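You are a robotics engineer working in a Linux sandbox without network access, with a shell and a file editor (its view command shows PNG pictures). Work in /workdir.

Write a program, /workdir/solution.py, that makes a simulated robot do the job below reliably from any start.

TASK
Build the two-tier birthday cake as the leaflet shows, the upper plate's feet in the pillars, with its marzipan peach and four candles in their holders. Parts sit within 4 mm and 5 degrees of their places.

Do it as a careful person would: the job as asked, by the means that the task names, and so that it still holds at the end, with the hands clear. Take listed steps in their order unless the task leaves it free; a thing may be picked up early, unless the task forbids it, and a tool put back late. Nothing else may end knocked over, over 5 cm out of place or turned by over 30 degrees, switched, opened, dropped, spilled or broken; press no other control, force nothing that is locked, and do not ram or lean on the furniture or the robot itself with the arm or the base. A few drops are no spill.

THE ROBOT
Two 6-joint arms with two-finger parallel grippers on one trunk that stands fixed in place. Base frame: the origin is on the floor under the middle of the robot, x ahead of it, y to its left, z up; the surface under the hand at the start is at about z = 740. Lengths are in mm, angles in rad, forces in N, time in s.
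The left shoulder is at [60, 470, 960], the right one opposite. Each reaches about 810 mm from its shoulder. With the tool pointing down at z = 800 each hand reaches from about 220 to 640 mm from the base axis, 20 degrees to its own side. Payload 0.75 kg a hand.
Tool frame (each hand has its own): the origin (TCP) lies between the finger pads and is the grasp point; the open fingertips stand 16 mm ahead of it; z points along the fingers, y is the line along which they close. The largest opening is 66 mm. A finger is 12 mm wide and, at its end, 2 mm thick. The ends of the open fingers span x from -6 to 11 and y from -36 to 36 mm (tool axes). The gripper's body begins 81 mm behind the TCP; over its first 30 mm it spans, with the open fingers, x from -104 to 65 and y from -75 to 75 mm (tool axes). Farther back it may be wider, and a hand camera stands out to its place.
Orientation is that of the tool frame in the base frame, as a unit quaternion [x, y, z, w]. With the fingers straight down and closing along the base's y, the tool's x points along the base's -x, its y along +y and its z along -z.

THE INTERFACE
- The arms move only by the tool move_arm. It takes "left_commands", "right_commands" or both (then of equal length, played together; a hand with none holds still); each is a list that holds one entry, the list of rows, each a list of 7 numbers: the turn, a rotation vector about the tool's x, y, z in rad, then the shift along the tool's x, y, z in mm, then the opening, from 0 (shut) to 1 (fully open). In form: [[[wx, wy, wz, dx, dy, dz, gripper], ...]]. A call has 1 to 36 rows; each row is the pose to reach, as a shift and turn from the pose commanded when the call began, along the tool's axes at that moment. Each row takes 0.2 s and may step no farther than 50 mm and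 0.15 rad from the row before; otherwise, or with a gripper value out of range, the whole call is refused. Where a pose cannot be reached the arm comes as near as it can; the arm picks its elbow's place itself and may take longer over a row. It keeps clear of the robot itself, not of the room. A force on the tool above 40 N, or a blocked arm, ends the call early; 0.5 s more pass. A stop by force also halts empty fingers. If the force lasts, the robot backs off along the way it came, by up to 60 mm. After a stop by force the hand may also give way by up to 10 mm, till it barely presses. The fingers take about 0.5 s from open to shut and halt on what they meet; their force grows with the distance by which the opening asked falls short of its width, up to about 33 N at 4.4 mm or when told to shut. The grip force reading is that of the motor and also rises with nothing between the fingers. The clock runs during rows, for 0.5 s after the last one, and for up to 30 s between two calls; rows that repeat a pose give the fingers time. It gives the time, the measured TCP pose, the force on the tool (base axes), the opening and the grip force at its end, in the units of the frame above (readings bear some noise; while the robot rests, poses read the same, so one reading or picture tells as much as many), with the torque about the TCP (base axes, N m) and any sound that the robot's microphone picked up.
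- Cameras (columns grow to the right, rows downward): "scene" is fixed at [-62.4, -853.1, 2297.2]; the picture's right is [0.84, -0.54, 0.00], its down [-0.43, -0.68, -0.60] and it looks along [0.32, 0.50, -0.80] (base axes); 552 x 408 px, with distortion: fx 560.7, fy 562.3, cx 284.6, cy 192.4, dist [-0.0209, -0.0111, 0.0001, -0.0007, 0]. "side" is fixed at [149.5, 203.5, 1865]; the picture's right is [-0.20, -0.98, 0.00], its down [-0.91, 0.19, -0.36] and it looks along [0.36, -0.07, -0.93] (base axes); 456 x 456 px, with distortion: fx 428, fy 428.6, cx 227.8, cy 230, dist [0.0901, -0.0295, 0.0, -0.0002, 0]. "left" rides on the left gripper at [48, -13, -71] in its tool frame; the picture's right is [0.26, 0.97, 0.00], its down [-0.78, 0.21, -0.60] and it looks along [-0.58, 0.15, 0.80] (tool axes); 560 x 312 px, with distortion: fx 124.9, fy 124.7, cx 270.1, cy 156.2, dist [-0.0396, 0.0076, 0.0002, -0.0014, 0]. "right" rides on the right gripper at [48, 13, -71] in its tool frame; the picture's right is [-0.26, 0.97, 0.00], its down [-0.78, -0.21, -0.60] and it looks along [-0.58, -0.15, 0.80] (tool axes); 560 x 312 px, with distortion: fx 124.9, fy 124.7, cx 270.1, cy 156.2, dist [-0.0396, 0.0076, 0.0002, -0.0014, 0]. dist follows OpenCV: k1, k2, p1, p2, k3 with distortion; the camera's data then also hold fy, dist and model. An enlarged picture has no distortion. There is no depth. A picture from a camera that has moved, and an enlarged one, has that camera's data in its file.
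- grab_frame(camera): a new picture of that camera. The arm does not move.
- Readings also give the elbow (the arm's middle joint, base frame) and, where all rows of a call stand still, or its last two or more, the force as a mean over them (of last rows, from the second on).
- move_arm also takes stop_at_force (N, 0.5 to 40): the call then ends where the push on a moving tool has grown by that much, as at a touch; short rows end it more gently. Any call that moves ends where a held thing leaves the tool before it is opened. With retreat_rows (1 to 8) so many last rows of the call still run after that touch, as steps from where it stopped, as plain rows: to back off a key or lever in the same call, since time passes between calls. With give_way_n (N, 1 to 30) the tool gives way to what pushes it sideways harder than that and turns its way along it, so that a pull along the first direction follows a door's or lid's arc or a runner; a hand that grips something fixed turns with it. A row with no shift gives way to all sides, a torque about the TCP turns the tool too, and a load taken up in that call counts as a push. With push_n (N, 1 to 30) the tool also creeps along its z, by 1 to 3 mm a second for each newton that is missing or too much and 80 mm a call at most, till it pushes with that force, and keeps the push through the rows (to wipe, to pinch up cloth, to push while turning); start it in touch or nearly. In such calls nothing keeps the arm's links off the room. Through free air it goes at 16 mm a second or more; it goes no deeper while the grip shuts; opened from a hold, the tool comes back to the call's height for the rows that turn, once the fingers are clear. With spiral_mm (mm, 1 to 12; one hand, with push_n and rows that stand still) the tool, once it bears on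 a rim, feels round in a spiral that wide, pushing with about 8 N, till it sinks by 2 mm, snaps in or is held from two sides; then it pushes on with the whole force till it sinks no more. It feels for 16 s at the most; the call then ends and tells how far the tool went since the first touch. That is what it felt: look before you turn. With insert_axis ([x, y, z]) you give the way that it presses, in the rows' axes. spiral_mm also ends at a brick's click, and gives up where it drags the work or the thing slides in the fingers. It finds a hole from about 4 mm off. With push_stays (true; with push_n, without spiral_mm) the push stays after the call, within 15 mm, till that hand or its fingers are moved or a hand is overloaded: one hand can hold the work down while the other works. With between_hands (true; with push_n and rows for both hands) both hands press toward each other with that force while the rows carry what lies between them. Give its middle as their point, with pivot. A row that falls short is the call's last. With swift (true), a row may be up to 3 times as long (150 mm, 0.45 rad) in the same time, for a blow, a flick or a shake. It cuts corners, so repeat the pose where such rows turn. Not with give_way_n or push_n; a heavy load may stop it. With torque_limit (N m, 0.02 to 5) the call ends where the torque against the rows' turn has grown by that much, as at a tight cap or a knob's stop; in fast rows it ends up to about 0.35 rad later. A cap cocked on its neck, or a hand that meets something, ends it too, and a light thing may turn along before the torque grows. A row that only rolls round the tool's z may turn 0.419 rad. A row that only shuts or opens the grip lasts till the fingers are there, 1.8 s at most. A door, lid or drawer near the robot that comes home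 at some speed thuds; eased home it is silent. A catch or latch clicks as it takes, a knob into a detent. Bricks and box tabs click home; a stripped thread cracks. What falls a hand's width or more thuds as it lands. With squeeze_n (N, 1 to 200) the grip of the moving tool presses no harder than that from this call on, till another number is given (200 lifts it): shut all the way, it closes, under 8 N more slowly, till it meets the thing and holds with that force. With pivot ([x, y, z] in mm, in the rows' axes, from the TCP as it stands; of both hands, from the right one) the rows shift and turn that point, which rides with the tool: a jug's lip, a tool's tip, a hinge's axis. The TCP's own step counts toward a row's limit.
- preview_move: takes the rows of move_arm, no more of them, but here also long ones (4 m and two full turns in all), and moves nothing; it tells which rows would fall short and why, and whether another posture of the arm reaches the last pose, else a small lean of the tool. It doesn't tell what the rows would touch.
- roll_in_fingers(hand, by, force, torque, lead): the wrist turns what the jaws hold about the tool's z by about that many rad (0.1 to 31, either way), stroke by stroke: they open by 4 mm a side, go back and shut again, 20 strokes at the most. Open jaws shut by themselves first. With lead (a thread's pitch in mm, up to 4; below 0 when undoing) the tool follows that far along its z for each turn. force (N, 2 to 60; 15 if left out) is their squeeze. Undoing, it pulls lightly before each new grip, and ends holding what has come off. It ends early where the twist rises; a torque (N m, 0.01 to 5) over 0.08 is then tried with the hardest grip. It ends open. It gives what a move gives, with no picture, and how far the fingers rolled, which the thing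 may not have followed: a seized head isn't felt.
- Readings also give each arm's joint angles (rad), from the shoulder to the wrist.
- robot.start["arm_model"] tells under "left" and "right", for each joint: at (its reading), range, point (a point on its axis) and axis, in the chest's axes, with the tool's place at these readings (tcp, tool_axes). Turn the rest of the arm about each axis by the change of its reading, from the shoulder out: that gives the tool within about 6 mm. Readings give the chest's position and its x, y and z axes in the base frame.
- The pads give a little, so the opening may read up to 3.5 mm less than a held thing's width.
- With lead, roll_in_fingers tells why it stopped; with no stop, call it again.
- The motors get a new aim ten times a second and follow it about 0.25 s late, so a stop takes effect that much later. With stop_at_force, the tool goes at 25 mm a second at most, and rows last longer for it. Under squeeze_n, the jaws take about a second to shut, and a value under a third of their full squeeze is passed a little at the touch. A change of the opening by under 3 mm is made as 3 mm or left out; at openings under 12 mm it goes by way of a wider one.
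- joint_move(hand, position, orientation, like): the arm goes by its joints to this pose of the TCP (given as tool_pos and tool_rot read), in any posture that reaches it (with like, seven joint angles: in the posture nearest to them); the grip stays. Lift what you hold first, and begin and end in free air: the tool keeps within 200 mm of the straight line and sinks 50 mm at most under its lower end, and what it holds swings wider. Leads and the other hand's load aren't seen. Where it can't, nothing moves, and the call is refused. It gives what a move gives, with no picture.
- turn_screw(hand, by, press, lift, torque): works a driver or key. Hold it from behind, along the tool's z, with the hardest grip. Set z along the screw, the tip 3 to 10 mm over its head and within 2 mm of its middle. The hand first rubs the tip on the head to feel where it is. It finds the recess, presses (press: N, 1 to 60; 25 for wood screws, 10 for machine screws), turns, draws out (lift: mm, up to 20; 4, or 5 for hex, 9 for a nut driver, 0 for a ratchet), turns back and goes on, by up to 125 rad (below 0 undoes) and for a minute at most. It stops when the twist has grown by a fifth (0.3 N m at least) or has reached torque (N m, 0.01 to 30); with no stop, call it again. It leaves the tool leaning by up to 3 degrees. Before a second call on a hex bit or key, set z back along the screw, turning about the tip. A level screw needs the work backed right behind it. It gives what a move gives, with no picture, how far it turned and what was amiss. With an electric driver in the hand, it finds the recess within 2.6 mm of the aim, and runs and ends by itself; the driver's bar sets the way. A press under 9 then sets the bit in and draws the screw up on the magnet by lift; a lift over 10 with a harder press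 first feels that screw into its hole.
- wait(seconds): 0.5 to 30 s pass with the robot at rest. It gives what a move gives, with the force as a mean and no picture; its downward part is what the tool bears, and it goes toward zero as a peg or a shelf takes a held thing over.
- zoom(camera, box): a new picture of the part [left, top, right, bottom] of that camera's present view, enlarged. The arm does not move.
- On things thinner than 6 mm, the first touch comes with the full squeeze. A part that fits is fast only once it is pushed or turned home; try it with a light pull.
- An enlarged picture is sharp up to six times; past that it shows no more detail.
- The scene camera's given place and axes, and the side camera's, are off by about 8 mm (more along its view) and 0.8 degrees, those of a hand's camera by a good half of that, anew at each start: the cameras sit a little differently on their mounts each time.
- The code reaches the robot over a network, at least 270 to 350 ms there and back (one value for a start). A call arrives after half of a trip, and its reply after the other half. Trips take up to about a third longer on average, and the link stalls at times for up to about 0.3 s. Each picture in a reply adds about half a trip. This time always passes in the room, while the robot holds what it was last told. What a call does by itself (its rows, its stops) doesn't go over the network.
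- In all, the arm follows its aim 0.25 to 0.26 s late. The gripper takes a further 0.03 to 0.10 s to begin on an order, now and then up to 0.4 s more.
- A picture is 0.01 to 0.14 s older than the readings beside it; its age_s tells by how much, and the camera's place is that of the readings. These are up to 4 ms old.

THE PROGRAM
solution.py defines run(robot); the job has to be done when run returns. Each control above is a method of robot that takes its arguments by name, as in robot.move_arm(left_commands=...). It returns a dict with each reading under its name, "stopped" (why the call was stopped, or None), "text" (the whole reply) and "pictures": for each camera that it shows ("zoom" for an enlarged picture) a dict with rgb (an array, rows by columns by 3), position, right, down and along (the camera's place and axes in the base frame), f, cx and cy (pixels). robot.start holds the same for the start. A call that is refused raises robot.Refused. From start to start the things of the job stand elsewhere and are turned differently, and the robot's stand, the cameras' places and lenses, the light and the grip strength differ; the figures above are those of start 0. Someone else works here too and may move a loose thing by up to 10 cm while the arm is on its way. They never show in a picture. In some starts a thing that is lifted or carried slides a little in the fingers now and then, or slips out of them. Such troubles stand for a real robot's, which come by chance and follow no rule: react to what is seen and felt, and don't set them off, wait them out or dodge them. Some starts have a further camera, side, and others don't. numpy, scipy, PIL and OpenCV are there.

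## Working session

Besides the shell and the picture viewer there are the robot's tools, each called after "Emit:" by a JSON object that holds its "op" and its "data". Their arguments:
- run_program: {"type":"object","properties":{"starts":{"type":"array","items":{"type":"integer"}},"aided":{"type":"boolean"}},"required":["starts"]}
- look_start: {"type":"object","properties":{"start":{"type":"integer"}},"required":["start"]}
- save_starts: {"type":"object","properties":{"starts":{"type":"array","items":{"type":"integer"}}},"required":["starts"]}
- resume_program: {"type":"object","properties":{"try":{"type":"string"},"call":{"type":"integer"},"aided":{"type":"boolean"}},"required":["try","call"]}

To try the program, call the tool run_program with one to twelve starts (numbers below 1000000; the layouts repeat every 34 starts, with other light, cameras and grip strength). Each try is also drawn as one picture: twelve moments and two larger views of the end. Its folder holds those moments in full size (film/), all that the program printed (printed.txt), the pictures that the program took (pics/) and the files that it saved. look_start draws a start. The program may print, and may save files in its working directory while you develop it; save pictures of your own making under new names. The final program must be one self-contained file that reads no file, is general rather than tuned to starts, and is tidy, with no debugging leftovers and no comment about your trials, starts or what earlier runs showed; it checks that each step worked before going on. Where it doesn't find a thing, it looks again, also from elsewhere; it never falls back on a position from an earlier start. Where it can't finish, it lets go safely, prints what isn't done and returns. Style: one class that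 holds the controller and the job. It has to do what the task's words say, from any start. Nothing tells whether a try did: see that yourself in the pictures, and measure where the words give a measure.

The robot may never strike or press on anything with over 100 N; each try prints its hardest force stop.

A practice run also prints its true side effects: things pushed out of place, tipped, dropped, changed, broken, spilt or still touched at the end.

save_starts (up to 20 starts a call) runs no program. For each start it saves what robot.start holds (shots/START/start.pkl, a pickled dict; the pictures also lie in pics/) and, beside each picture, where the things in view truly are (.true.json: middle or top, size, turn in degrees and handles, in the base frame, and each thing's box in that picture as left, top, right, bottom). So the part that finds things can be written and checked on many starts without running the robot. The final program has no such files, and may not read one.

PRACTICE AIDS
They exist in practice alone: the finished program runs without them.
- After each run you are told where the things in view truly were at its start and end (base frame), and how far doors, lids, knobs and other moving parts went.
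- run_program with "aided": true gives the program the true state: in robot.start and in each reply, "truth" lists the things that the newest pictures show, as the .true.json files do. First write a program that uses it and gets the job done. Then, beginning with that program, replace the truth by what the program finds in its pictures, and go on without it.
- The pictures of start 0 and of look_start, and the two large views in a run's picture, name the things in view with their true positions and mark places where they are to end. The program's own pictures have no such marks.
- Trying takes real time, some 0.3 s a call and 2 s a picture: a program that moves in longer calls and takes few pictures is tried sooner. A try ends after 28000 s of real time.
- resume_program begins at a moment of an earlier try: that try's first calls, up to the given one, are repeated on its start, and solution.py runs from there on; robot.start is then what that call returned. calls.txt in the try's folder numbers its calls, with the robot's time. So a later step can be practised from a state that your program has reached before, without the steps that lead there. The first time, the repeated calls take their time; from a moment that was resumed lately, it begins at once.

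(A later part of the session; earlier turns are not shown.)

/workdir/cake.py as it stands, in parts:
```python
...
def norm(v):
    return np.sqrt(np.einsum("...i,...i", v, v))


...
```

```bash
cd /workdir; cat src/40_motion.py; cat src/70_plate.py
```

```text
class CakeBuilder:
    """Controls the robot and builds the cake. A step that goes wrong raises RuntimeError and is tried anew."""

    def __init__(self, robot):
        self.robot = robot
        self.reading = robot.start
        self.random = np.random.default_rng(0)
        self.lenses = {name: as_view(name, picture, stated_pose(picture))
                       for name, picture in robot.start["pictures"].items()}
        self.arms = {name: self.new_arm(name, side) for name, side in (("left", -1), ("right", 1))}
        self.places = {name: pose(np.eye(3), TABLE * UP) for name in ("table", "stand", "unknown")}
        self.parts = [Record(kind=kind, pose=None, sure=False, seat=None, misses=0,
                             slot=index if kind + " block" in BLOCKS else None)
                      for kind in PARTS for index in range(len(PARTS[kind].seats))]

    def new_arm(self, name, side):
        """What is known of an arm at first. Its camera may sit farther forward along its line of sight than usual,
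        and the camera's stated places differ from the readings by a small level shift."""
        model = self.robot.start["arm_model"][name]
        lowest, highest = np.array(model["range"])[JOINTS].T
        tool, camera = self.read_pose(name), self.lenses[name].pose
        miss = camera[:3, 3] - outward(tool, CAMERA * [1, side, 1])
        shift = np.clip(miss - camera[:3, 2] * miss[2] / camera[2, 2], -2, 2)
        return Record(name=name, side=side, lowest=lowest, highest=highest,
                      shoulder=np.add(model["point"][1], np.round(self.reading["chest position"])),
                      mount=np.linalg.inv(tool) @ shifted(camera, -shift), camera_shift=shift,
                      errors=np.zeros(len(ARM_SPREAD)), bias=np.zeros(6), friction=FRICTION.copy(),
                      command=np.array(model["at"])[JOINTS], opening=WIDEST, load=None, way_out=None)

    # ------------------------------------------------------------ readings

    def read_pose(self, name):
        return pose(Rotation.from_quat(self.reading[name + "_tool_rot"]).as_matrix(), self.reading[name + "_tool_pos"])

    def joints(self, arm, picture=None):
        """Motor angles: the coarse joint readings, refined by the read pose of the tool or by that of a picture."""
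        q = np.array(self.reading[arm.name + "_joint angles"])[JOINTS]
        read, weight = self.read_pose(arm.name), np.r_[[4.0] * 3, [900.0] * 3]
        if picture is not None:
            read, weight = shifted(stated_pose(picture), -arm.camera_shift) @ np.linalg.inv(arm.mount), 8 * weight
        frames = links(arm, q + np.vstack([np.zeros(6), 1e-4 * np.eye(6)]))[2]
        slope = np.array([difference(frame, frames[0]) * weight / 1e-4 for frame in frames[1:]]).T
        miss = difference(read, frames[0]) * weight
        return q + np.linalg.solve(slope.T @ slope + np.eye(6) / 0.0006 ** 2, slope.T @ miss)

    def tool(self, arm):
        return tool_pose(arm, self.joints(arm))

    def gap(self, arm):
        return self.reading[arm.name + "_finger_gap"]

    def other(self, arm):
        return self.arms["left" if arm.name == "right" else "right"]

    def nearest_arm(self, point):
        return min(self.arms.values(), key=lambda arm: norm(point - arm.shoulder))

    def carrier(self):
        """The arm that holds something, if any."""
        return next((arm for arm in self.arms.values() if arm.load), None)

    def solids(self, *without):
        """All that stands about, but for the named things and the given parts."""
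        things = [(name, frame) for name, frame in self.places.items() if name not in without]
        things += [(part.kind, part.pose) for part in self.parts
                   if part.pose is not None and not any(part is left for left in without)]
        return [solid for name, frame in things for solid in placed(frame, SOLIDS[name])]

    def neighbour(self, arm):
        """The other arm as an obstacle."""
        other = self.other(arm)
        return arm_solids(other, self.joints(other), self.gap(other))

    # ------------------------------------------------------------ motion

    def lead(self, arm, q, way):
        """The command that brings the joints to q against their friction and weight."""
        return q + droop(arm, q) + arm.bias + way * arm.friction

    def send(self, arm, command, splits=3):
        """Commands motor angles. A move that is refused is tried in halves."""
        frame = links(arm, command)[2]
        try:
            self.reading = self.robot.joint_move(hand=arm.name, position=frame[:3, 3].tolist(),
                                                 orientation=Rotation.from_matrix(frame[:3, :3]).as_quat().tolist(),
                                                 like=np.insert(command, 2, 0.0).tolist())
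        except self.robot.Refused as refusal:
            if not splits:
                raise RuntimeError(f"the {arm.name} arm would not move: {refusal}") from refusal
            for goal in ((arm.command + command) / 2, command):
                self.send(arm, goal, splits - 1)
        arm.command = command

    def step(self, arm, q, learn=True):
        """A short, exact move. Takes up the joints' slack first, and learns from where they come to rest."""
        start = self.joints(arm)
        way = np.clip((q - start) / SCATTER, -1, 1)
        taut = self.lead(arm, start, 0.7 * way)
        if np.max((taut - arm.command) * way) > 0.008:
            self.send(arm, taut)
        self.send(arm, self.lead(arm, q, way))
        if learn and not self.reading["stopped"]:
            miss = np.clip(q - self.joints(arm), -0.012, 0.012)
            arm.bias += 0.4 * miss
            arm.friction = np.clip(arm.friction + 0.1 * miss * way, 0.6 * FRICTION, 1.5 * FRICTION)

    def relax(self, arm):
        """Takes the strain off the joints, so that the arm stays where it is."""
        self.send(arm, self.lead(arm, self.joints(arm), 0.0))

    def glide(self, arm, goal, stride=15.0, within=np.inf, learn=True):
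        """Moves the tool in a straight line, and again where it ends farther off than allowed."""
        start = self.tool(arm)
        change = difference(goal, start)
        count = max(int(max(norm(change[:3]) / stride, norm(change[3:]) / 0.15) + 0.8), 1)
        path = posture(arm, np.array([nudged(start, change * (k + 1) / count) for k in range(count)]),
                       np.sign(arm.command[4]))
        if ease(arm, path).min() < -0.1 or np.abs(np.diff(np.vstack([self.joints(arm), path]), axis=0)).max() > 0.8:
            raise RuntimeError(f"the {arm.name} arm cannot follow the line")
        for q in path:
            self.step(arm, q, learn)
            self.check_move(arm)
        for _ in range(3):
            if norm((goal - self.tool(arm))[:3, 3] * [1, 1, 0.7]) > within and not self.reading["stopped"]:
                self.step(arm, path[-1], learn)

    def check_move(self, arm):
        if self.reading["stopped"] and "left the tool" not in self.reading["stopped"]:
            raise RuntimeError(self.reading["stopped"])
        if arm.load and not self.holds(arm):
            raise RuntimeError(f"the {arm.load.kind} slipped out of the {arm.name} hand")

    def holds(self, arm):
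        return self.gap(arm) > max(arm.load.width - 9, 1.0)

    def travel(self, arm, goal):
        """Moves the arm to a posture, round whatever is in the way."""
        solids, gap = self.solids() + self.neighbour(arm), self.gap(arm)
        path = route(arm, self.joints(arm), goal, lambda q: clearance(arm, q, solids, gap, load=arm.load), self.random)
        if path is None:
            raise RuntimeError(f"the {arm.name} arm has no free way")
        for start, end in zip(path, path[1:]):
            for q in np.linspace(start, end, int(norm((end - start) * LEVERS) / 300) + 2)[1:]:
                self.send(arm, self.lead(arm, q, np.clip((q - self.joints(arm)) / SCATTER, -1, 1)))
                self.check_move(arm)

    def park(self, arm):
        """Takes the arm out of the other one's way, unless it has to keep the small cake level."""
        q = posture(arm, pose(attitude(0.2 * arm.side, 1.1), [350, -400 * arm.side, 1040]))
        if np.abs(q - self.joints(arm)).max() > 0.1 and (not arm.load or arm.load.kind in PARTS):
            self.travel(arm, q)
            self.relax(arm)

    def grip(self, arm, opening, force=200):
        """Moves the fingers while the arm stands still."""
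        if opening == arm.opening:
            return
        arm.opening = opening
        rows = [[0, 0, 0, 0, 0, 0, opening / WIDEST]] * 3
        self.reading = self.robot.move_arm(**{arm.name + "_commands": [rows]}, squeeze_n=force)
        if self.reading["stopped"]:
            self.send(arm, arm.command)

    # ------------------------------------------------------------ cameras

    def camera_pose(self, camera, q=None, errors=None):
        if camera not in self.arms:
            return self.lenses[camera].pose
        arm = self.arms[camera]
        errors = arm.errors if errors is None else errors
        return tool_pose(arm, self.joints(arm) if q is None else q, errors) @ nudged(arm.mount, errors[13:])

    def look(self, camera, point, margin):
        """A new view, enlarged to a margin round the point as far as the camera sees it."""
        lens, frame = self.lenses[camera], self.camera_pose(camera)
        pixels = project(lens, point + margin * ring(1.0, 8)[:, :2] @ across(unit(point - frame[:3, 3])), frame)
        size = np.array(lens.rgb.shape[1::-1])
        pixels = pixels.clip(0, size)
        span = size * np.clip((np.ptp(pixels, axis=0) / size).max(), 1 / 6, 0.9)
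        corner = np.clip((pixels.min(axis=0) + pixels.max(axis=0) - span) / 2, 0, size - span)
        picture = self.robot.zoom(camera=camera, box=np.r_[corner, corner + span].tolist())["pictures"]["zoom"]
        q = self.joints(self.arms[camera], picture) if camera in self.arms else None
        view = as_view(camera, picture, self.camera_pose(camera, q))
        view.joints = q
        return view

    def vantage(self, arm, point, size, distances, slopes, cost=None, others=None):
        """Takes the hand's camera to a place from which a thing of that size is in plain view. The cost of a place
        may depend on the posture, the line of sight and its length; others stands in for the other arm."""
        count, draw = 12000, self.random.uniform
        lines = attitude(bearing(point - arm.shoulder) + draw(-2.2, 2.2, count), draw(*slopes, count))[..., 2]
        aims = unit(np.c_[draw(-0.55, 0.05, count), draw(-0.7, 0.7, count) - 0.15 * arm.side, np.ones(count)])
        lengths = draw(*distances, count)
        axes = upright(lines) @ turn(2, draw(-np.pi, np.pi, count)) @ np.swapaxes(upright(aims), 1, 2)
        eye, lens = arm.mount[:3, 3] + arm.errors[13:16], self.lenses[arm.name]
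        q = posture(arm, pose(axes, point - lengths[:, None] * lines - axes @ eye), self.random.choice([-1, 1], count))
        beside = np.arccos((aims @ unit(finger_points(self.gap(arm)) - eye).T).max(axis=1))
        rims = eye + (aims * lengths[:, None])[:, None] + ring(size, 8)
        good = ((ease(arm, q) > 0.03) & (beside > np.maximum(size / lengths, 0.15))
                & in_picture(lens, project(lens, rims, arm.mount), 8).all(axis=1))
        q, lines, lengths = q[good], lines[good], lengths[good]
        costs = norm((q - self.joints(arm)) * LEVERS) / 1000 + (cost(q, lines, lengths) if cost else 0)
        solids = self.solids() + (self.neighbour(arm) if others is None else others)
        beams = point - (lengths[:, None] * np.linspace(0.1, 0.8, 20))[..., None] * lines[:, None]
        apart = np.array([distance_from(solid, point) for solid in solids])
        passing = np.array([distance_from(solid, beams).min(axis=1) for solid in solids])[apart > 3]
        costs += 2 * (passing.min(axis=0) < 3) - 1.5 * (passing.T / apart[apart > 3].clip(0, 22)).min(axis=1).clip(0, 1)
        for batch in np.array_split(q[np.argsort(costs)], 12):
            free = batch[clearance(arm, batch, solids, self.gap(arm)) > AMPLE - 5]
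            if len(free):
                self.travel(arm, free[0])
                self.relax(arm)
                return
        raise RuntimeError(f"the {arm.name} camera finds no place to look from")


    # ------------------------------------------------------------ the upper tier

    def on_pillars(self):
        """The pose of the small cake when its feet are in the pillars."""
        tops = [outward(part.pose, PARTS["pillar"].ends[1] * UP) for part in self.of_kind("pillar")]
        return pose(self.places["large cake"][:3, :3], np.mean(tops, axis=0) + (TIER - 1) * UP)

    def stacked(self):
        if self.free_seats("pillar"):
            return False
        miss = difference(self.on_pillars(), self.places["small cake"])
        return norm(miss[:2]) < 4 and abs(miss[2]) < 2.5 and abs(wrap(miss[5], np.pi / 2)) < 0.07

    def on_riser(self):
        return self.places["small cake"][2, 3] < HOLES["small cake"].top + 20

    def stack(self):
        """Sets the plate on the pillars. Its rim can't be pinched without harm to the cake, so one finger goes under
        it, between two feet, and the other rests lightly on the cake."""
        if self.carrier():
            self.lower_plate(self.carrier())
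        elif self.on_riser():
            self.inspect("large cake")
        for _ in range(5):
            self.inspect("small cake")
            if self.stacked() or self.free_seats("pillar"):
                break
            arm = self.nearest_arm(self.places["small cake"][:3, 3])
            way = self.plate_way(arm)
            if way.twist:
                self.turn_plate(arm, way)
            else:
                self.lift_plate(arm, way)
                self.lower_plate(arm)
        if not self.stacked():
            raise RuntimeError("the plate does not rest in the pillars")

    def plate_way(self, arm):
        """The best side from which to take the plate, and the twist that first gets its feet out of the way."""
        cake, goal = self.places["small cake"], self.on_pillars()
        solids = self.solids("table", "small cake", "riser", *self.of_kind("pillar"))

        def worth(sides, hand, stages):
            q = posture(arm, sides[:, None] @ np.array([under_plate(hand, *stage) for stage in stages]), -1)
            easy = ease(arm, q).min(axis=1)
            room = clearance(arm, np.nan_to_num(q).reshape(-1, 6), solids, WIDEST).reshape(len(q), -1).min(axis=1)
            return np.where((easy > 0) & (room > -6), np.minimum(room / 15, 1) + np.minimum(easy, 0.3), -np.inf)

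        sides, ways = pose(turn(2, np.radians(np.arange(-150, 150, 2.0))), cake[:3, 3]), []
        stages = [OVER_RIM, AT_RIM, (54, -7, 8, WIDEST), (31, -7, 8, WIDEST), (31, 160, 0, CLASP)]
        for hand in (1, -1):
            rated = {way: worth(shifted(sides, -26 * way * sides[:, :3, 1]), hand, stages) for way in (-1, 0, 1)}
            for k, side in enumerate(sides):
                askew = wrap(bearing(side[:3, 0]) - bearing(cake[:3, 0]) + 0.05 * hand, np.pi / 2)
                twist = askew if abs(askew) > 0.34 else 0.0
                at_start = min(rated[0][k], rated[np.sign(twist)][k]) - (0.9 if twist else 4 * askew ** 2)
                if at_start > -np.inf and (self.on_riser() or not twist):
                    ends = goal @ pose(turn(2, askew - twist - 0.05 * hand + np.arange(4) * np.pi / 2), np.zeros(3))
                    at_ends = worth(ends, hand, [(40, 0, 0, CLASP), (90, 0, 0, CLASP), (15, 75, 0, CLASP)])
                    ways += [Record(hand=hand, side=side, twist=twist, end=end, worth=at_start + at_end)
                             for end, at_end in zip(ends, at_ends) if at_end > -np.inf]
        if not ways:
            raise RuntimeError("there is no room to take the plate")
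        return max(ways, key=lambda way: way.worth)

    def come_to_plate(self, arm, side, hand):
        self.grip(arm, WIDEST, GENTLE)
        self.travel(arm, posture(arm, side @ under_plate(hand, *OVER_RIM), -1))
        arm.way_out = side @ under_plate(hand, *AT_RIM)
        self.glide(arm, arm.way_out, within=1.2)

    def turn_plate(self, arm, way):
        """Turns the plate on its riser by pushing a foot aside with the lower finger."""
        aside = -np.sign(way.twist) * way.side[:3, 1]
        first, last = (shifted(way.side, aside * by) for by in (60 * np.sin(np.pi / 4 - abs(way.twist)) - 23, 26))
        self.come_to_plate(arm, first, way.hand)
        for side, reach in ((first, 37), (last, 37), (shifted(last, -10 * aside), 37)):
            self.glide(arm, side @ under_plate(way.hand, reach, -7, 9, WIDEST))
        arm.way_out = side @ under_plate(way.hand, *AT_RIM)
        self.withdraw(arm)

    def clasp_plate(self, arm, side, hand, reach):
        """Slides the lower finger under the plate and shuts the hand till the upper one bears on the cake."""
        self.glide(arm, side @ under_plate(hand, reach + 1, -7, 8, arm.opening), within=1.2)
        for height, opening in ((-5, 56), (-3, 50)):
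            self.glide(arm, side @ under_plate(hand, reach, height, 6.5, arm.opening), learn=False)
            self.relax(arm)
            self.grip(arm, opening, GENTLE)
        self.grip(arm, CLASP, GENTLE)

    def sight_plate(self, camera, guess, spread):
        """The pose of the small cake as its plate shows it."""
        view = self.look(camera, outward(guess, -TIER * UP), 85)
        frame, shares = fit_outline(OUTLINES["plate"], [view], guess, spread, -TIER)
        if shares[0] < 0.15:
            raise RuntimeError("the plate is not where it should be")
        return frame

    def lift_plate(self, arm, way):
        """Lifts the plate higher than the pillars. Where the riser keeps the finger from the plate's middle, the plate
        is first drawn part way off it."""
        cake, side, hand = self.places["small cake"], way.side, way.hand
        self.come_to_plate(arm, side, hand)
        for _ in range(4):
            reach = max(14, 31 - inward(side, self.places["riser"][:3, 3])[0] if self.on_riser() else 0)
            self.clasp_plate(arm, side, hand, reach)
            if reach < 18:
                break
            self.places["small cake"] = shifted(cake, (14 - reach) * side[:3, 0])
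            for farther in np.linspace(0, reach - 8, 4)[1:]:
                self.glide(arm, side @ under_plate(hand, reach + farther, 2, 7, CLASP), learn=False)
            self.relax(arm)
            self.grip(arm, 62, GENTLE)
            cake = self.sight_plate(arm.name, self.places["small cake"], [4, 4, 0.2, 0, 0, 0.02])
            self.places["small cake"], side = cake, pose(side[:3, :3], cake[:3, 3])
        else:
            raise RuntimeError("the plate does not follow the fingers")
        held = np.linalg.inv(side @ under_plate(hand, reach + 2, 1.5, 0, CLASP)) @ cake
        stages = (-2, 5), (8, 3), (12, 1), (20, 0), (way.end[2, 3] + 75 - cake[2, 3], 0)
        trail = [side @ under_plate(hand, reach, height, slope, CLASP) for height, slope in stages]
        arm.load, arm.way_out = Record(kind="small cake", pose=held, width=CLASP, tries=0, trail=trail,
                                       bias=arm.bias.copy(), end=way.end @ np.linalg.inv(side) @ cake), None
        for tool in trail[1:]:
            self.glide(arm, tool, stride=50)

    def return_plate(self, arm):
        """Takes the plate back the way it came."""
        self.park(self.other(arm))
        for tool in reversed(arm.load.trail):
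            self.glide(arm, tool, stride=50, learn=False)
        self.leave_plate(arm)

    def leave_plate(self, arm):
        """Lets go of the plate without springing up under it, and draws the fingers back."""
        tool, arm.bias, arm.load = self.tool(arm), arm.load.bias, None
        arm.way_out = backed(tool, 75)
        self.relax(arm)
        self.grip(arm, 62, GENTLE)
        self.glide(arm, tool, within=1.5)
        self.withdraw(arm)

    def lower_plate(self, arm):
        """Brings the feet down into the pillars, guided by the other hand's camera, and takes the fingers away."""
        load, watcher, top = arm.load, self.other(arm).name, self.places["large cake"][:3, 3]

        def over_pillars(height):
            return shifted(turned_like(self.on_pillars(), load.end, np.pi / 2), height * UP) @ np.linalg.inv(load.pose)

        load.tries += 1
        tool = self.tool(arm)
        tools = [backed(over_pillars(height), back) for back in (0, 75) for height in (0, 35)]
        tools += [nudged(tool, part * difference(over_pillars(74), tool)) for part in (0.5, 0.75, 1)]
        self.watch(arm, posture(arm, np.array(tools), -1), top + 78 * UP, 75, (0.6, 0.9))
        plate = hulls(Record(kind=load.kind, pose=tool @ load.pose))
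        self.track("large cake", [blanked(self.look(watcher, top + 25 * UP, 80), plate)])
        self.glide(arm, over_pillars(74), stride=60)
        arm.way_out = self.tool(arm)
        self.glide(arm, over_pillars(35), stride=25)
        for height, play in ((17, 4.0), (12, 2.0)):
            self.relax(arm)
            tool = self.tool(arm)
            frame = self.sight_plate(watcher, tool @ load.pose, play * np.repeat([1, 0.02], 3))
            load.pose = np.linalg.inv(tool) @ frame
            self.glide(arm, over_pillars(height), within=0.7)
        for height in (7, 3, -1.5):
            self.glide(arm, over_pillars(height), learn=False)
        self.places["small cake"] = over_pillars(0) @ load.pose
        self.leave_plate(arm)
```

```bash
cd /workdir; cat dev.py; cat mk.py; cat plan.py; cat src/35_things.py
```

```text
import sys,pickle,time,traceback,copy,os
from cake import *
import cake
np.set_printoptions(precision=2,suppress=True,linewidth=200)
R=np.radians
def fmt(F,mid=0): return f"{outward(F,mid*UP).round(1).tolist()} t{np.degrees(angle_between(F[:3,2],UP)):.1f}@{np.degrees(bearing(F[:3,2])):.0f}"
class Count:
    def __init__(s,r,n=0): s.r=r;s.n=n;s.start=r.start;s.Refused=r.Refused
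    def __getattr__(s,k):
        def f(**a):
            s.n+=1;r=getattr(s.r,k)(**a)
            if r.get('stopped'): print(f'  #{s.n} STOP',r['stopped'][:110])
            for w in ('thud','click','crack','sound'):
                if w in r['text']: print(f'  #{s.n} SOUND',[l for l in r['text'].split('\n') if w in l][0][:100]);break
            for h in ('left','right'):
                if norm(np.array(r.get(h+'_contact_force',[0.]*3)))>28: print(f'#{s.n} FORCE',h,r[h+'_contact_force'],r[h+'_tool_pos'])
            if 'truth' in r: s.truth=r['truth']
            return r
        return f
class Dev(CakeBuilder):
    def __init__(s,robot,run=None):
        if run:
            s.__dict__.update(pickle.load(open(f'/workdir/runs/{run}','rb')));s.robot=Count(robot,s.calls);s.views=[];s.reading=robot.start;s.t0=time.time();s.fits=[];return
        s.t0=time.time();s.views=[];s.tag='';s.fits=[]
        super().__init__(Count(robot))
        s.L,s.R=s.arms['left'],s.arms['right']
    def p(s,*a): print(f'#{getattr(getattr(s,"robot",0),"n",0)} v{len(s.views)}',*a,flush=True)
    def look(s,*a,**k):
        v=super().look(*a,**k);f=sys._getframe(1)
        while f.f_code.co_name in('both_views','close_views','<listcomp>'): f=f.f_back
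        v.id=len(s.views);w=copy.copy(v);w.rgb=v.rgb.round().astype(np.uint8);w.logs=None;w.tag=s.tag or f.f_code.co_name;w.tools={n:s.tool(a) for n,a in s.arms.items()};w.gaps={n:s.gap(a) for n,a in s.arms.items()};s.views.append(w)
        return v
    def both_views(s,*a):
        V=super().both_views(*a)
        for v in V: s.views[v.id].pose=v.pose
        return V
    def adjust(s,S):
        s.mis=super().adjust(S);s.nS=len(S);return s.mis
    def calibrate(s):
        try: super().calibrate()
        finally: s.p('calibrated',s.nS,round(s.mis,2),[s.places[n][:2,3] for n in HOLES])
    def match(s,part,views,frames,*a,**k):
        F,sh=super().match(part,views,frames,*a,**k);m=PARTS[part.kind].middle;f=sys._getframe(1)
        while f.f_code.co_name[0]=='<': f=f.f_back
        s.fits.append((part.kind,[v.id for v in views],F,frames if np.ndim(frames)==2 else None,f.f_code.co_name))
        s.p(f' f{len(s.fits)-1}',f.f_code.co_name,part.kind,fmt(F,m),sh,'d',(outward(F,m*UP)-outward(frames,m*UP)).round(1) if np.ndim(frames)==2 else 'global');return F,sh
    def track(s,n,*a):
        o=s.places[n]
        try: return super().track(n,*a)
        finally: s.p(' track',n,difference(s.places[n],o)[[0,1,2,5]]*[1,1,1,57.3],last[0])
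    def sight_seat(s,k,i):
        o=s.seat(k,i);del hist[:];t=super().sight_seat(k,i);s.p(' seat slid',(s.seat(k,i)-o)[:2,3].round(1),'trims',*t.round(1),np.ravel(hist));return t
    def pick(s,t):
        T=t.part.pose@t.tool
        s.p('PICK',t.part.kind,t.arm.name,fmt(t.part.pose,PARTS[t.part.kind].middle),f'worth {t.worth:.2f} w{t.width} slope {np.degrees(np.arcsin(-T[2,2])):.0f} inpart {np.degrees(np.arcsin(-t.tool[2,2])):.0f} head {np.degrees(bearing(T[:3,2])):.0f} camup {t.tool[2,0]>0}')
        try: super().pick(t)
        finally: s.p(' gap',s.gap(t.arm),s.reading[t.arm.name+'_grip_force'])
    def shove(s,p,w):
        s.p('SHOVE',p.kind,fmt(p.pose,PARTS[p.kind].middle));s.mark();super().shove(p,w)
    def study(s,p):
        if sys._getframe(1).f_code.co_name=='shove': s.p(' pushed to',middle_of(p))
        super().study(p)
    def insert(s,arm,index,Q):
        T=tool_pose(arm,Q[0]);s.p('INSERT',arm.load.kind,index,f'head {np.degrees(bearing(T[:3,2])):.0f}',s.seat(arm.load.kind,index)[:3,3],Q[0])
        super().insert(arm,index,Q);s.mark()
    def release(s,arm,*a):
        s.p(' release',fmt(s.tool(arm)@arm.load.pose));super().release(arm,*a)
    def glide(s,arm,goal,*a,**k):
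        super().glide(arm,goal,*a,**k)
        if k.get('learn')==False or k.get('within',9)<1: s.p('  at',(s.tool(arm)-goal)[:3,3].round(1),np.degrees(norm(difference(goal,s.tool(arm))[3:])).round(1))
    def send(s,arm,c,n=3):
        if n==2: s.p('  split')
        try: super().send(arm,c,n)
        except RuntimeError:
            q=s.joints(arm);P=links(arm,np.linspace(q,c,21))[2][:,:3,3];u=unit(P[-1]-P[0])
            s.p('REFUSED',arm.name,q,'->',c,P[0],P[-1],'sink',round(min(P[0,2],P[-1,2])-P[:,2].min()),'off',round(norm(np.cross(P-P[0],u)).max()),'other',s.joints(s.other(arm)));raise
    def mark(s):
        s.calls=s.robot.n;pickle.dump({k:v for k,v in s.__dict__.items() if k not in('robot','views','fits')},open(f'm{s.calls}.pkl','wb'));s.p('MARK',round(time.time()-s.t0),'s cpu',round(time.process_time()))
    def save(s,name='state.pkl'):
        s.calls=s.robot.n;pickle.dump({k:v for k,v in s.__dict__.items() if k!='robot'},open(name,'wb'))
    def survey(s):
        super().survey();s.p('surveyed',{n:s.places[n][:2,3].round(1).tolist() for n in (*BLOCKS,'leaflet')});s.mark()
    def plate_way(s,arm):
        w=super().plate_way(arm);s.p('PLATE',w.hand,f'head {np.degrees(bearing(w.side[:3,0])):.0f}->{np.degrees(bearing(w.end[:3,0])):.0f} twist {np.degrees(w.twist):.0f} worth {w.worth:.2f}',w.side[:3,3]);return w
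    def clasp_plate(s,arm,side,h,r):
        super().clasp_plate(arm,side,h,r);s.p(' clasp reach',round(r,1),s.gap(arm),s.reading[arm.name+'_grip_force'])
    def sight_plate(s,cam,g,sp):
        F=super().sight_plate(cam,g,sp);s.fits.append(('small cake',[len(s.views)-1],F,None,'plate'));s.p(f' f{len(s.fits)-1} plate',fmt(F,-49),'in tool',inward(s.tool(s.L),outward(F,-49*UP)),difference(F,g)*[1,1,1,57,57,57],last[0]);return F
    def stack(s):
        w=s.stacked();super().stack()
        if not w: s.mark()
    budget=1
    def attempt(s,step,*a):
        try: step(*a);return True
        except (RuntimeError,ValueError,s.robot.Refused) as e:
            s.p('SETBACK',repr(e)[:150],[f.name for f in traceback.extract_tb(e.__traceback__) if 'dev.py' not in f.filename][1:]);s.budget-=1
            s.mark()
            if s.budget<=0: raise SystemExit
    def go(s,f=None):
        try: (f or s.build)()
        except SystemExit: pass
        except Exception: print(traceback.format_exc()[-900:])
        s.mark();s.save()
last=[0];hist=[];_fit=cake.fit_outline
def _spy(*a,**k):
    r=_fit(*a,**k);last[0]=r[1];hist.append(r[1]);return r
cake.fit_outline=_spy
def quiet():
    "everything goes to log.txt; only the last lines are printed"
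    import atexit
    sys.stdout=open('log.txt','w')
def tail():
    sys.stdout.flush();sys.stdout=sys.__stdout__
import inspect as _i,textwrap as _t
def variant(name,a,b):
    src=_t.dedent(_i.getsource(getattr(CakeBuilder,name)));assert a in src;g=dict(vars(cake));exec(src.replace(a,b),g);return g[name]
def once(name,f):
    old=getattr(CakeBuilder,name)
    def w(*a,**k): setattr(CakeBuilder,name,old);return f(*a,**k)
    setattr(CakeBuilder,name,w)
def drills(s):
    k=int(round(s.reading['left_tool_pos'][0]*10))%3;print('DRILL',k)
    if k==0: once('plate_way',variant('plate_way','(0.9 if twist','(-0.9 if twist'))
    if k==1: once('lower_plate',variant('lower_plate','    for height, play in','    load.tries=3;raise RuntimeError("drill")\n    for height, play in'))
def true(s,name='small cake'):
    r=s.robot.r.grab_frame(camera='scene');t=r['truth'];t=t if isinstance(t,list) else list(t.values())
    s.p('TRUE',[x for x in t if name in str(x)[:60]] or str(t)[:300])
def watch_steps(s):
    for n in ('step','grip'):
        def w(*a,n=n,**k): getattr(CakeBuilder,n)(s,*a,**k);s.p(n,s.tool(a[0])[:3,3],s.gap(a[0]));true(s)
        setattr(Dev,n,lambda self,*a,w=w,**k:w(*a,**k))
def drops(s,table):
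    todo=list(table.get(int(os.getcwd().split('start')[-1]),[]));old=CakeBuilder.travel
    def drop(arm,when):
        if arm.load and (arm.load.kind,when) in todo and sys._getframe(2).f_code.co_name=='insert' and len(s.free_seats(arm.load.kind))<4:
            todo.remove((arm.load.kind,when));s.p('DROP',arm.load.kind,when,s.tool(arm)[:3,3]);s.grip(arm,arm.load.width+5);s.grip(arm,0);s.check_move(arm)
    def travel(self,arm,q):
        drop(arm,'a')
        if arm.load and (arm.load.kind,'m') in todo and sys._getframe(1).f_code.co_name=='insert' and len(s.free_seats(arm.load.kind))<4:
            s.glide(arm,shifted(s.tool(arm),[-20,0,75]),stride=50);s.glide(arm,shifted(s.tool(arm),[-70,0,0]),stride=50);drop(arm,'m')
        old(self,arm,q);drop(arm,'b')
    CakeBuilder.travel=travel
def moves(s,table):
    k=table.get(int(os.getcwd().split('start')[-1]))
    def before(name,names,d,a):
        old=getattr(CakeBuilder,name)
        def f(*x):
            c=s.places[names[0]][:3,3];C=pose(turn(2,a),c+np.r_[d,0]-turn(2,a)@c);s.p('MOVED',names)
            for n in names: s.places[n]=C@s.places[n]
            for p in s.parts:
                if p.slot is not None and p.kind+' block' in names: p.pose=C@p.pose
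            return old(*x)
        once(name,f)
    if k=='L': before('insert',['large cake'],[-60,-55],0.3)
    if k=='S': before('stack',['small cake','riser'],[-70,50],0.4)
    if k=='P': before('fill',['pillar block'],[-75,30],0.3)
    if k=='l': before('insert',['large cake'],[14,-12],0.1)
import sys
st=repr(sys.argv[1]+'.pkl') if sys.argv[1]!='-' else 'None';extra=sys.argv[3] if len(sys.argv)>3 else 's.go()'
open('/workdir/solution.py','w').write(f'''import sys,os,contextlib; sys.path.insert(0,'/workdir')
from dev import *
def run(robot):
    with contextlib.redirect_stdout(open('log.txt','w')):
        s=Dev(robot,{st});s.budget={sys.argv[2]};{extra}
    print(*[l for l in open('log.txt') if 'SETBACK' in l or 'Error' in l or 'built' in l or 'Not in' in l])
''')
from sim import *
class Fake(CakeBuilder):
    def joints(s,arm,p=None): return arm.command
    def gap(s,arm): return arm.load.width if arm.load else getattr(s,'w',0) if arm.opening==0 else arm.opening
    def grip(s,arm,o,f=0): arm.opening=o
    def relax(s,arm): pass
    def step(s,arm,q,learn=True): arm.command=q
    def travel(s,arm,q): arm.command=q
    def look(s,*a): pass
    def watch(s,*a): pass
    def find_block(s,*a): pass
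    def close_views(s,*a): yield []
    def match(s,part,v,g,*a): return g,np.ones(2)
    def study(s,part): part.sure=True
    def sight_seat(s,*a): return 0,0
    def sight_load(s,arm,*a): return s.tool(arm)@arm.load.pose,arm.load.pose,np.ones(2)
    def both_views(s,*a): pass
    def pick(s,t): s.w=t.width;s.out+=f' {t.part.kind[:2]}{t.arm.name[0].upper()}{t.worth:.1f}'+(f'w{t.width:.0f}' if t.width in(4.6,31) else '');super().pick(t)
    def shove(s,p,w):
        o=p.pose;super().shove(p,w);s.out+=f' PUSH{(p.pose-o)[:2,3].round()}'
    def insert(s,arm,i,Q):
        sc=s.best_put(arm,shifted(s.seat(arm.load.kind,i),PARTS[arm.load.kind].drop*UP))[0];s.out+='' if sc>.7 else f'({sc:.1f})';super().insert(arm,i,Q)
def fake(k):
    s=Fake.__new__(Fake);s.__dict__.update(pickle.load(open('/workdir/runs/044_start59/m235.pkl','rb')));s.out=''
    for p in s.parts: p.misses=0
    P,T=world(k);P['riser']=P['small cake'];P['leaflet']=pose(np.eye(3),[max(P['candle block'][0,3]+190,P['large cake'][0,3]+145),-170,740]);s.places=P
    pc=pickle.load(open(f'/workdir/shots/{k}/start.pkl','rb'))['pictures']['scene'];v=as_view('scene',pc,stated_pose(pc))
    F=s.spot('leaflet',OUTLINES['leaflet'],[v],TABLE,[0.0]);s.leaf=F[:3,3].round()
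    if norm(F[:3,3]-P['leaflet'][:3,3])<150: P['leaflet']=pose(np.eye(3),F[:3,3])
    for n,b in BLOCKS.items():
        for p in s.of_kind(b.kind): p.pose=P[n]@pose(np.eye(3),b.places[p.slot])
    for kind,n,mid in(('holder','candle holder',-2.5),('peach','marzipan peach',4)):
        L=[t for t in T if t['name']==n]
        for i,p in enumerate(s.of_kind(kind)):
            if i<len(L): t=L[i];A=turn(2,R(t['yaw']-90))@turn(1,R(t.get('tilt',90)));p.pose=pose(A,t['centre']-mid*A[:,2])
            else: p.pose=pose(turn(1,1.57),[300,-100*i,748]);s.out+=' ?'
    return s
if __name__=='__main__':
  for k in map(int,sys.argv[1:]):
    s=fake(k);t0=time.time()
    try:
        s.fill('pillar');s.places['small cake']=s.on_pillars()
        for kind in STEPS[2:]: s.fill(kind)
    except RuntimeError as e: s.out+=f' FAIL {e}'
    print(k,s.leaf[:2],s.out,round(time.time()-t0),flush=True)

# ---------------------------------------------------------------- the things of the job
# Cakes and blocks have their origin in the middle of their top, the leaflet in the middle of its lower edge, and a
# part on its axis at the height where it rests in its seat.

FEET = ring(60, 4, np.pi / 4)
LEAFLET_LEAN = pose(turn(1, 0.49), np.zeros(3))
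SOLIDS = {
    "table": [box((-500, 1500), (-1500, 1500), (-200, 0))],
    "stand": [box((-500, 180), (-1500, 1500), (0, 95)), box((-500, 130), (-1500, 1500), (0, 200))],
    "unknown": [box((200, 1500), (-1500, 1500), (0, 150)), box((680, 1500), (-1500, 150), (0, 300)),
                box((-500, 1500), (620, 1500), (0, 900))],
    "room": [box((385, 900), (-1500, 1500), (-200, 900)), box((-900, 900), (590, 900), (-200, 900))],
    "large cake": [drum(116, (-82, -69)), drum(96, (-82, 1))],
    "small cake": [drum(48, (-45, 0)), drum(73, (-49, -44))],
    "riser": [drum(42, (-93, -85)), drum(29, (-93, -49))],
    "pillar block": [box((-50, 50), (-50, 50), (-40, 0))],
    "candle block": [box((-115, 115), (-45, 45), (-26, 0))],
    "leaflet": placed(LEAFLET_LEAN, [box((0, 150), (-215, 215), (0, 300))]),
    "pillar": [drum(10.5, (0, 50)), drum(6, (-64, 0))],
    "peach": [ball(13, 12.5), drum(2.3, (-18, 0))],
    "holder": [drum(8, (0, 13)), drum(2.3, (-18, 0))],
    "candle": [drum(3, (0, 62))],
}

SPIKE = [((-17.5, -14.5), (1.0, 2.1), 3), ((-13, -2), (2.3, 2.3), 7)]
SQUARE = ring(np.sqrt(2), 4, np.pi / 4)
OUTLINES = {
    "large cake": np.vstack([rim(WARM, 0.0, 92, 16, 1), rim(WARM, -66.0, 92, 16, -1)]),
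    "small cake": np.vstack([rim(WARM, 0.0, 45, 16, 1), rim(WARM, -42.0, 45, 16, -1)]),
    "plate": np.vstack([rim(PALE, -45.0, 73.2, 72)] + [rim(DARK, foot - 45 * UP, 5.0, 16) for foot in FEET]),
    "pillar block": np.vstack([border(paint, SQUARE * 50, 12) for paint in (WARM, LIGHT)]),
    "candle block": np.vstack([border(paint, SQUARE * [115, 45, 0], 18) for paint in (WARM, LIGHT)]),
    "leaflet": border(LIGHT, outward(LEAFLET_LEAN, SQUARE[:, ::-1] * [0, 210, 150] + 150 * UP), 15),
    "pillar": np.vstack([flanks(WHITE, (-63, -58), (3.4, 5.6), 2), flanks(WHITE, (-55, -3), (6, 6), 14),
                         flanks(WHITE, (1, 4), (10.5, 10.5), 2), flanks(WHITE, (10, 36), (8, 8), 6),
                         flanks(WHITE, (43, 49), (10.5, 10.5), 3), rim(WHITE, -64.0, 3, 3, -1),
                         rim(WHITE, 0.0, 10.5, 8, -1), rim(WHITE, 50.0, 10.5, 12), rim(DARK, 50.0, 6.3, 12)]),
    "peach": np.vstack([flanks(WHITE, *piece) for piece in SPIKE]
                       + [rim(WHITE, -18.0, 0.8, 2, -1), rim(RED, 12.5, 13.0, 32, ball=True),
                          flanks(GREEN, (26.5, 29), (1.5, 1.7), 3), rim(GREEN, 29.5, 1.7, 4, 1)]),
    "holder": edged(*[flanks(GREEN, *piece) for piece in SPIKE], rim(GREEN, -18.0, 0.8, 2, -1),
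                    flanks(GREEN, (1, 9.5), (7.3, 7.3), 6), rim(GREEN, 0.0, 7.3, 10, -1), rim(GREEN, 13.0, 8.4, 12, 1),
                    rim(DARK, 13.0, 4.6, 8)),
    "candle": np.vstack([edged(rim(BLUE, 0.0, 2.4, 8, -1), flanks(BLUE, (1.5, 10), (2.7, 2.7), 6),
                               flanks(BLUE, (14, 54), (2.7, 2.7), 12), flanks(BLUE, (56.5, 59.5), (2.6, 1.3), 4),
                               rim(BLUE, 60.0, 1.1, 3, 1)), flanks(BLANK, (-8, -2), (2.7, 2.7), 7)]),
}

# middle and girth: height and radius of the part's body; ends: its lowest and highest point; rest: tilt and height of
# its middle when it lies on the table; slender: long enough for its tilt to be seen well; seats: its places on its
# cake; depth: how deep it goes in; drop and spare: how far above its seat it is let go, and by how much the fingers
# open; grips: height and width of a place to hold it, how far the fingers reach past its axis and, if they do not shut
# square to that, their skew; force: the squeeze in N.
PARTS = {
    "pillar": Record(paint=WHITE, middle=28.0, girth=8.0, ends=(-64, 50), rest=(np.pi / 2, 10.5), slender=True,
                     cake="large cake", seats=FEET, depth=64.0, drop=38.0, spare=9.0,
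                     grips=[(28.0, 16.0, 8.0)], force=200),
    "peach": Record(paint=RED, middle=12.5, girth=13.0, ends=(-18, 26), rest=(1.25, 13.0), slender=False,
                    cake="small cake", seats=np.zeros((1, 3)), depth=18.0, drop=5.0, spare=8.0,
                    grips=[(12.5, 26.0, 8.0), (12.5, 26.0, 5.5, 0.2), (12.5, 26.0, 6.5, 0.5)], force=4),
    "holder": Record(paint=GREEN, middle=6.5, girth=7.5, ends=(-18, 13), rest=(np.pi / 2, 7.5), slender=False,
                     cake="small cake", seats=ring(31, 4), depth=18.0, drop=8.5, spare=6.0,
                     grips=[(7.0, 15.0, 6.0), (9.5, 15.0, 5.0), (-8.0, 4.6, 3.5), (-2.5, 31.0, 5.5, np.pi / 2)],
                     force=200),
    "candle": Record(paint=BLUE, middle=40.0, girth=3.0, ends=(0, 60), rest=(np.pi / 2, 3.0), slender=True,
                     cake="small cake", seats=ring(31, 4, height=2.0), depth=11.0, drop=2.5, spare=8.0,
                     grips=[(44.0, 6.0, 7.0), (44.0, 6.0, 3.5)], force=200),
}
STEPS = ("pillar", "small cake", "peach", "holder", "candle")
HEADINGS = np.radians(np.arange(-180, 180, 6.0))
# The blocks: the height of their top, the turn after which they look the same, and the parts that come in them.
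BLOCKS = {
    "candle block": Record(top=766.0, period=2 * np.pi, kind="candle",
                           places=np.array([[45.0 * k - 88, 25, -20] for k in range(4)])),
    "pillar block": Record(top=780.0, period=np.pi / 2, kind="pillar", places=25 * SQUARE + 30 * UP),
}


def standing(kind, place):
    """A coarse outline of what shows above a surface of a part that stands in it at that place."""
    rows = OUTLINES[kind] + np.pad(place, (0, 7))
    return rows[rows[:, 2] >= 0][::3]


def grasps(height, width, bite, skew=0.0):
    """The tool poses in a part's frame that hold it at one place, in rows of one slope and roll; and for each row a
    liking for work at a seat and for laying the part on the table."""
    slopes = np.radians(np.arange(-85, 86, 10.0)) if skew < 1.5 else 0.0
    slope, roll, lean = grid(slopes, [0, np.pi], np.unique([-skew, skew]))
    depth = np.clip((bite - 5 * np.abs(np.sin(slope))) / np.cos(slope), 0, 7)
    pads = np.c_[np.full(len(slope), PAD_MIDDLE), np.zeros(len(slope)), FINGERTIP - depth]
    axes = turn(2, HEADINGS) @ (turn(0, lean) @ attitude(0.0, slope, roll))[:, None]
    return Record(tools=pose(axes, height * UP - np.einsum("nmij,nj->nmi", axes, pads)), width=width, bite=bite,
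                  liking=0.1 * (bite - 7) - 0.06 * roll - 0.2 * np.abs(slope - 0.5) - 0.3 * skew,
                  for_table=0.1 * (bite - 7) - 0.5 * slope ** 2 - 0.1 * skew)


def rate(arm, tools, width, spare, solids, floor=TABLE - 2.5, lift=LIFT):
    """How well the arm can hold a thing at each tool pose, come there along its fingers and leave upward (below 0: not
    at all); and the postures there, behind and above."""
    stages = np.stack([tools, backed(tools, STANDOFF), shifted(tools, lift * UP)], axis=-3)
    q = np.array([posture(arm, stages, bend) for bend in (1, -1)])
    easy = np.minimum(ease(arm, q).min(axis=-1), 0.8 - np.ptp(q, axis=-2).max(axis=-1))
    lowest = (tools[..., 2, :3] @ hand_beads(width + spare, spare)[:, :3].T).min(axis=-1) + tools[..., 2, 3]
    room = np.where((easy > 0) & (lowest > floor), AMPLE, -np.inf)
    for stage in (THERE, BEHIND, ABOVE):
        good = room > -2
        room[good] = np.minimum(room[good], clearance(arm, q[good][:, stage], solids, width + spare, spare))
    scores = np.where(room > -2, np.minimum((room + 2) / 10, 1) * (0.7 + easy.clip(0, 0.3)), -1.0)
    return scores.max(axis=0), np.where((scores[0] >= scores[1])[..., None, None], q[0], q[1])


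def under_plate(hand, reach, height, slope, gap):
    """A tool pose in the small cake's frame, rolled to one hand (1) or the other (-1), with the lower fingertip that
    far from the plate's middle and that high over its underside. The slope is in degrees."""
    axes = attitude(0.0, np.radians(slope), hand * np.pi / 2)
    return pose(axes, [-reach, 0, height - TIER] - axes @ [PAD_MIDDLE, -hand * gap / 2, FINGERTIP])


def floor_at(kind, frame):
    """How low the fingers may go at a part. Where that is seen to lie high, the table is met early too."""
    height = outward(frame, PARTS[kind].middle * UP)[2]
    return min(np.clip(height - PARTS[kind].rest[1], TABLE, TABLE + 4) + 0.3, height - 2.5)


def hulls(part):
    """Points round each piece of a part."""
    return [outward(solid.pose, np.vstack([ring(solid.half[0] + 1, 12, 0, end * solid.half[-1]) for end in (-1, 1)]))
            for solid in body_of(part)]


def middle_of(part):
    return outward(part.pose, PARTS[part.kind].middle * UP)
```

```bash
cd /workdir; grep -h "seat slid" runs/05[0139]_*/log.txt | python3 -c "
import sys,re,numpy as np
R=[]
for l in sys.stdin:
    b=re.findall(r'\[([^\]]*)\]',l)
    s=np.array(b[0].split(),float);sh=np.array(b[-1].split(),float)
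    R.append((np.linalg.norm(s),sh.max(),sh.min(),l.strip()))
R.sort(reverse=True)
print(len(R))
for r in R[:12]: print(r[3])
print('low shares')
for r in sorted(R,key=lambda r:r[1])[:12]: print(r[3])
"; grep -h SETBACK runs/059_*/log.txt | cut -c1-170
```

```text
430
#299 v62  seat slid [ 10.8 -17. ] trims [-2.5  3.7 -4. ] [0. 0. 0.] [0.27 0.2 ]
#272 v58  seat slid [-17.3   7.3] trims [0. 0. 0.] [ 0.4 -0.   0.3] [0.18 0.37]
#385 v76  seat slid [ 9.3 -6.8] trims [ 0.1 -0.9  0.8] [-0.2  0.2 -0.1] [0.59 0.75]
#452 v87  seat slid [-0.1  8.4] trims [ 0.  -0.2 -0. ] [-0.1 -0.2 -0.3] [0.48 0.73]
#331 v67  seat slid [-2.5  7.4] trims [0. 0. 0.] [-0.3 -0.3 -0.7] [0.36 0.74]
#408 v85  seat slid [-3.3  4.7] trims [0. 0. 0.] [ 0.2 -0.   0.3] [0.19 0.71]
#454 v90  seat slid [-3.3  1.6] trims [ 0.1  0.2 -0.2] [-0.2 -0.  -0.3] [0.45 0.65]
#385 v79  seat slid [ 2.2 -1.9] trims [0. 0. 0.] [-0.3 -0.1 -0.5] [0.25 0.71]
#533 v106  seat slid [-0.3 -2.5] trims [ 0.  -1.6  1.3] [-0.6  0.1 -0.9] [0.49 0.69]
#455 v87  seat slid [-0.6  2.3] trims [-0.6 -0.1 -0.5] [0.2 0.3 0.6] [0.39 0.68]
#1025 v165  seat slid [ 0.1 -2.3] trims [ 0.1 -0.7  1.2] [0.2 0.2 1. ] [0.56 0.38]
#1711 v355  seat slid [ 0.8 -2. ] trims [ 0.2 -0.3  0.6] [-0.6 -0.2 -0.7] [0.71 0.55]
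low shares
#299 v62  seat slid [ 10.8 -17. ] trims [-2.5  3.7 -4. ] [0. 0. 0.] [0.27 0.2 ]
#272 v58  seat slid [-17.3   7.3] trims [0. 0. 0.] [ 0.4 -0.   0.3] [0.18 0.37]
#1386 v212  seat slid [-0.2 -0.3] trims [-0.   0.3 -0.4] [ 0.2 -0.1  0.3] [0.38 0.37]
#2599 v483  seat slid [0.4 0.3] trims [-0.   0.2 -0.1] [-0. -0. -0.] [0.3  0.39]
#1366 v225  seat slid [-0.2 -0.1] trims [-0.  -0.1  0.2] [0.2 0.  0.3] [0.39 0.38]
#1448 v218  seat slid [-1.   1.2] trims [-0.1  0.7 -0.8] [-0.2 -0.1 -0.2] [0.39 0.4 ]
#1117 v173  seat slid [0.  0.8] trims [-0.3  0.3 -0.8] [0.1 0.  0.1] [0.4  0.36]
#1408 v224  seat slid [0.2 0.7] trims [-0.1  0.  -0.1] [0.1 0.1 0.1] [0.4  0.38]
#1477 v223  seat slid [-0.5 -0.4] trims [ 0.1  0.2 -0.8] [-1.  -0.3 -1.8] [0.33 0.4 ]
#1248 v186  seat slid [-0.4 -0.1] trims [ 0.2 -0.3  0.6] [0.2 0.1 0.4] [0.39 0.4 ]
#2707 v502  seat slid [ 1.4 -0.9] trims [-0.   0.5 -0.7] [-0.3 -0.3 -0.7] [0.39 0.41]
#1254 v192  seat slid [ 1.3 -0.2] trims [-0.   0.2 -0.3] [-0.6 -0.2 -0.9] [0.41 0.4 ]
#345 v72 SETBACK RuntimeError('the pillar is not home in its seat') ['fill', 'insert']
#1379 v286 SETBACK RuntimeError('a pillar is missing') ['fill', 'fetch']
#1589 v332 SETBACK RuntimeError('a pillar is missing') ['fill', 'fetch']
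#2114 v403 SETBACK RuntimeError('the holder does not lie as it did') ['fill', 'fetch', 'pick']
#2459 v460 SETBACK RuntimeError('the candle is not home in its seat') ['fill', 'insert']
#2560 v479 SETBACK RuntimeError('the candle does not go into its seat') ['fill', 'insert']
#2639 v493 SETBACK RuntimeError('the candle is not home in its seat') ['fill', 'insert']
#675 v112 SETBACK RuntimeError('the peach sits askew in the hand') ['fill', 'insert', 'line_up']
#1314 v196 SETBACK RuntimeError('the candle does not lie as it did') ['fill', 'fetch', 'pick']
#1279 v198 SETBACK RuntimeError('the candle does not go into its seat') ['fill', 'insert']
#432 v91 SETBACK RuntimeError('the pillar does not go into its seat') ['fill', 'insert']
#843 v145 SETBACK RuntimeError('stopped (right hand): the force on the tool passed its limit at 44 N (the readings are from after the stop); the commanded pose is now t [
#884 v150 SETBACK RuntimeError('stopped (right hand): the force on the tool passed its limit at 40 N (the readings are from after the stop); the commanded pose is now t [
#768 v123 SETBACK RuntimeError('the holder does not go into its seat') ['fill', 'insert']
#972 v148 SETBACK RuntimeError('the holder does not lie as it did') ['fill', 'fetch', 'pick']
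#1306 v206 SETBACK RuntimeError('the candle does not go into its seat') ['fill', 'insert']
#792 v132 SETBACK RuntimeError('the holder does not lie as it did') ['fill', 'fetch', 'pick']
#984 v171 SETBACK RuntimeError('the candle does not go into its seat') ['fill', 'insert']
```

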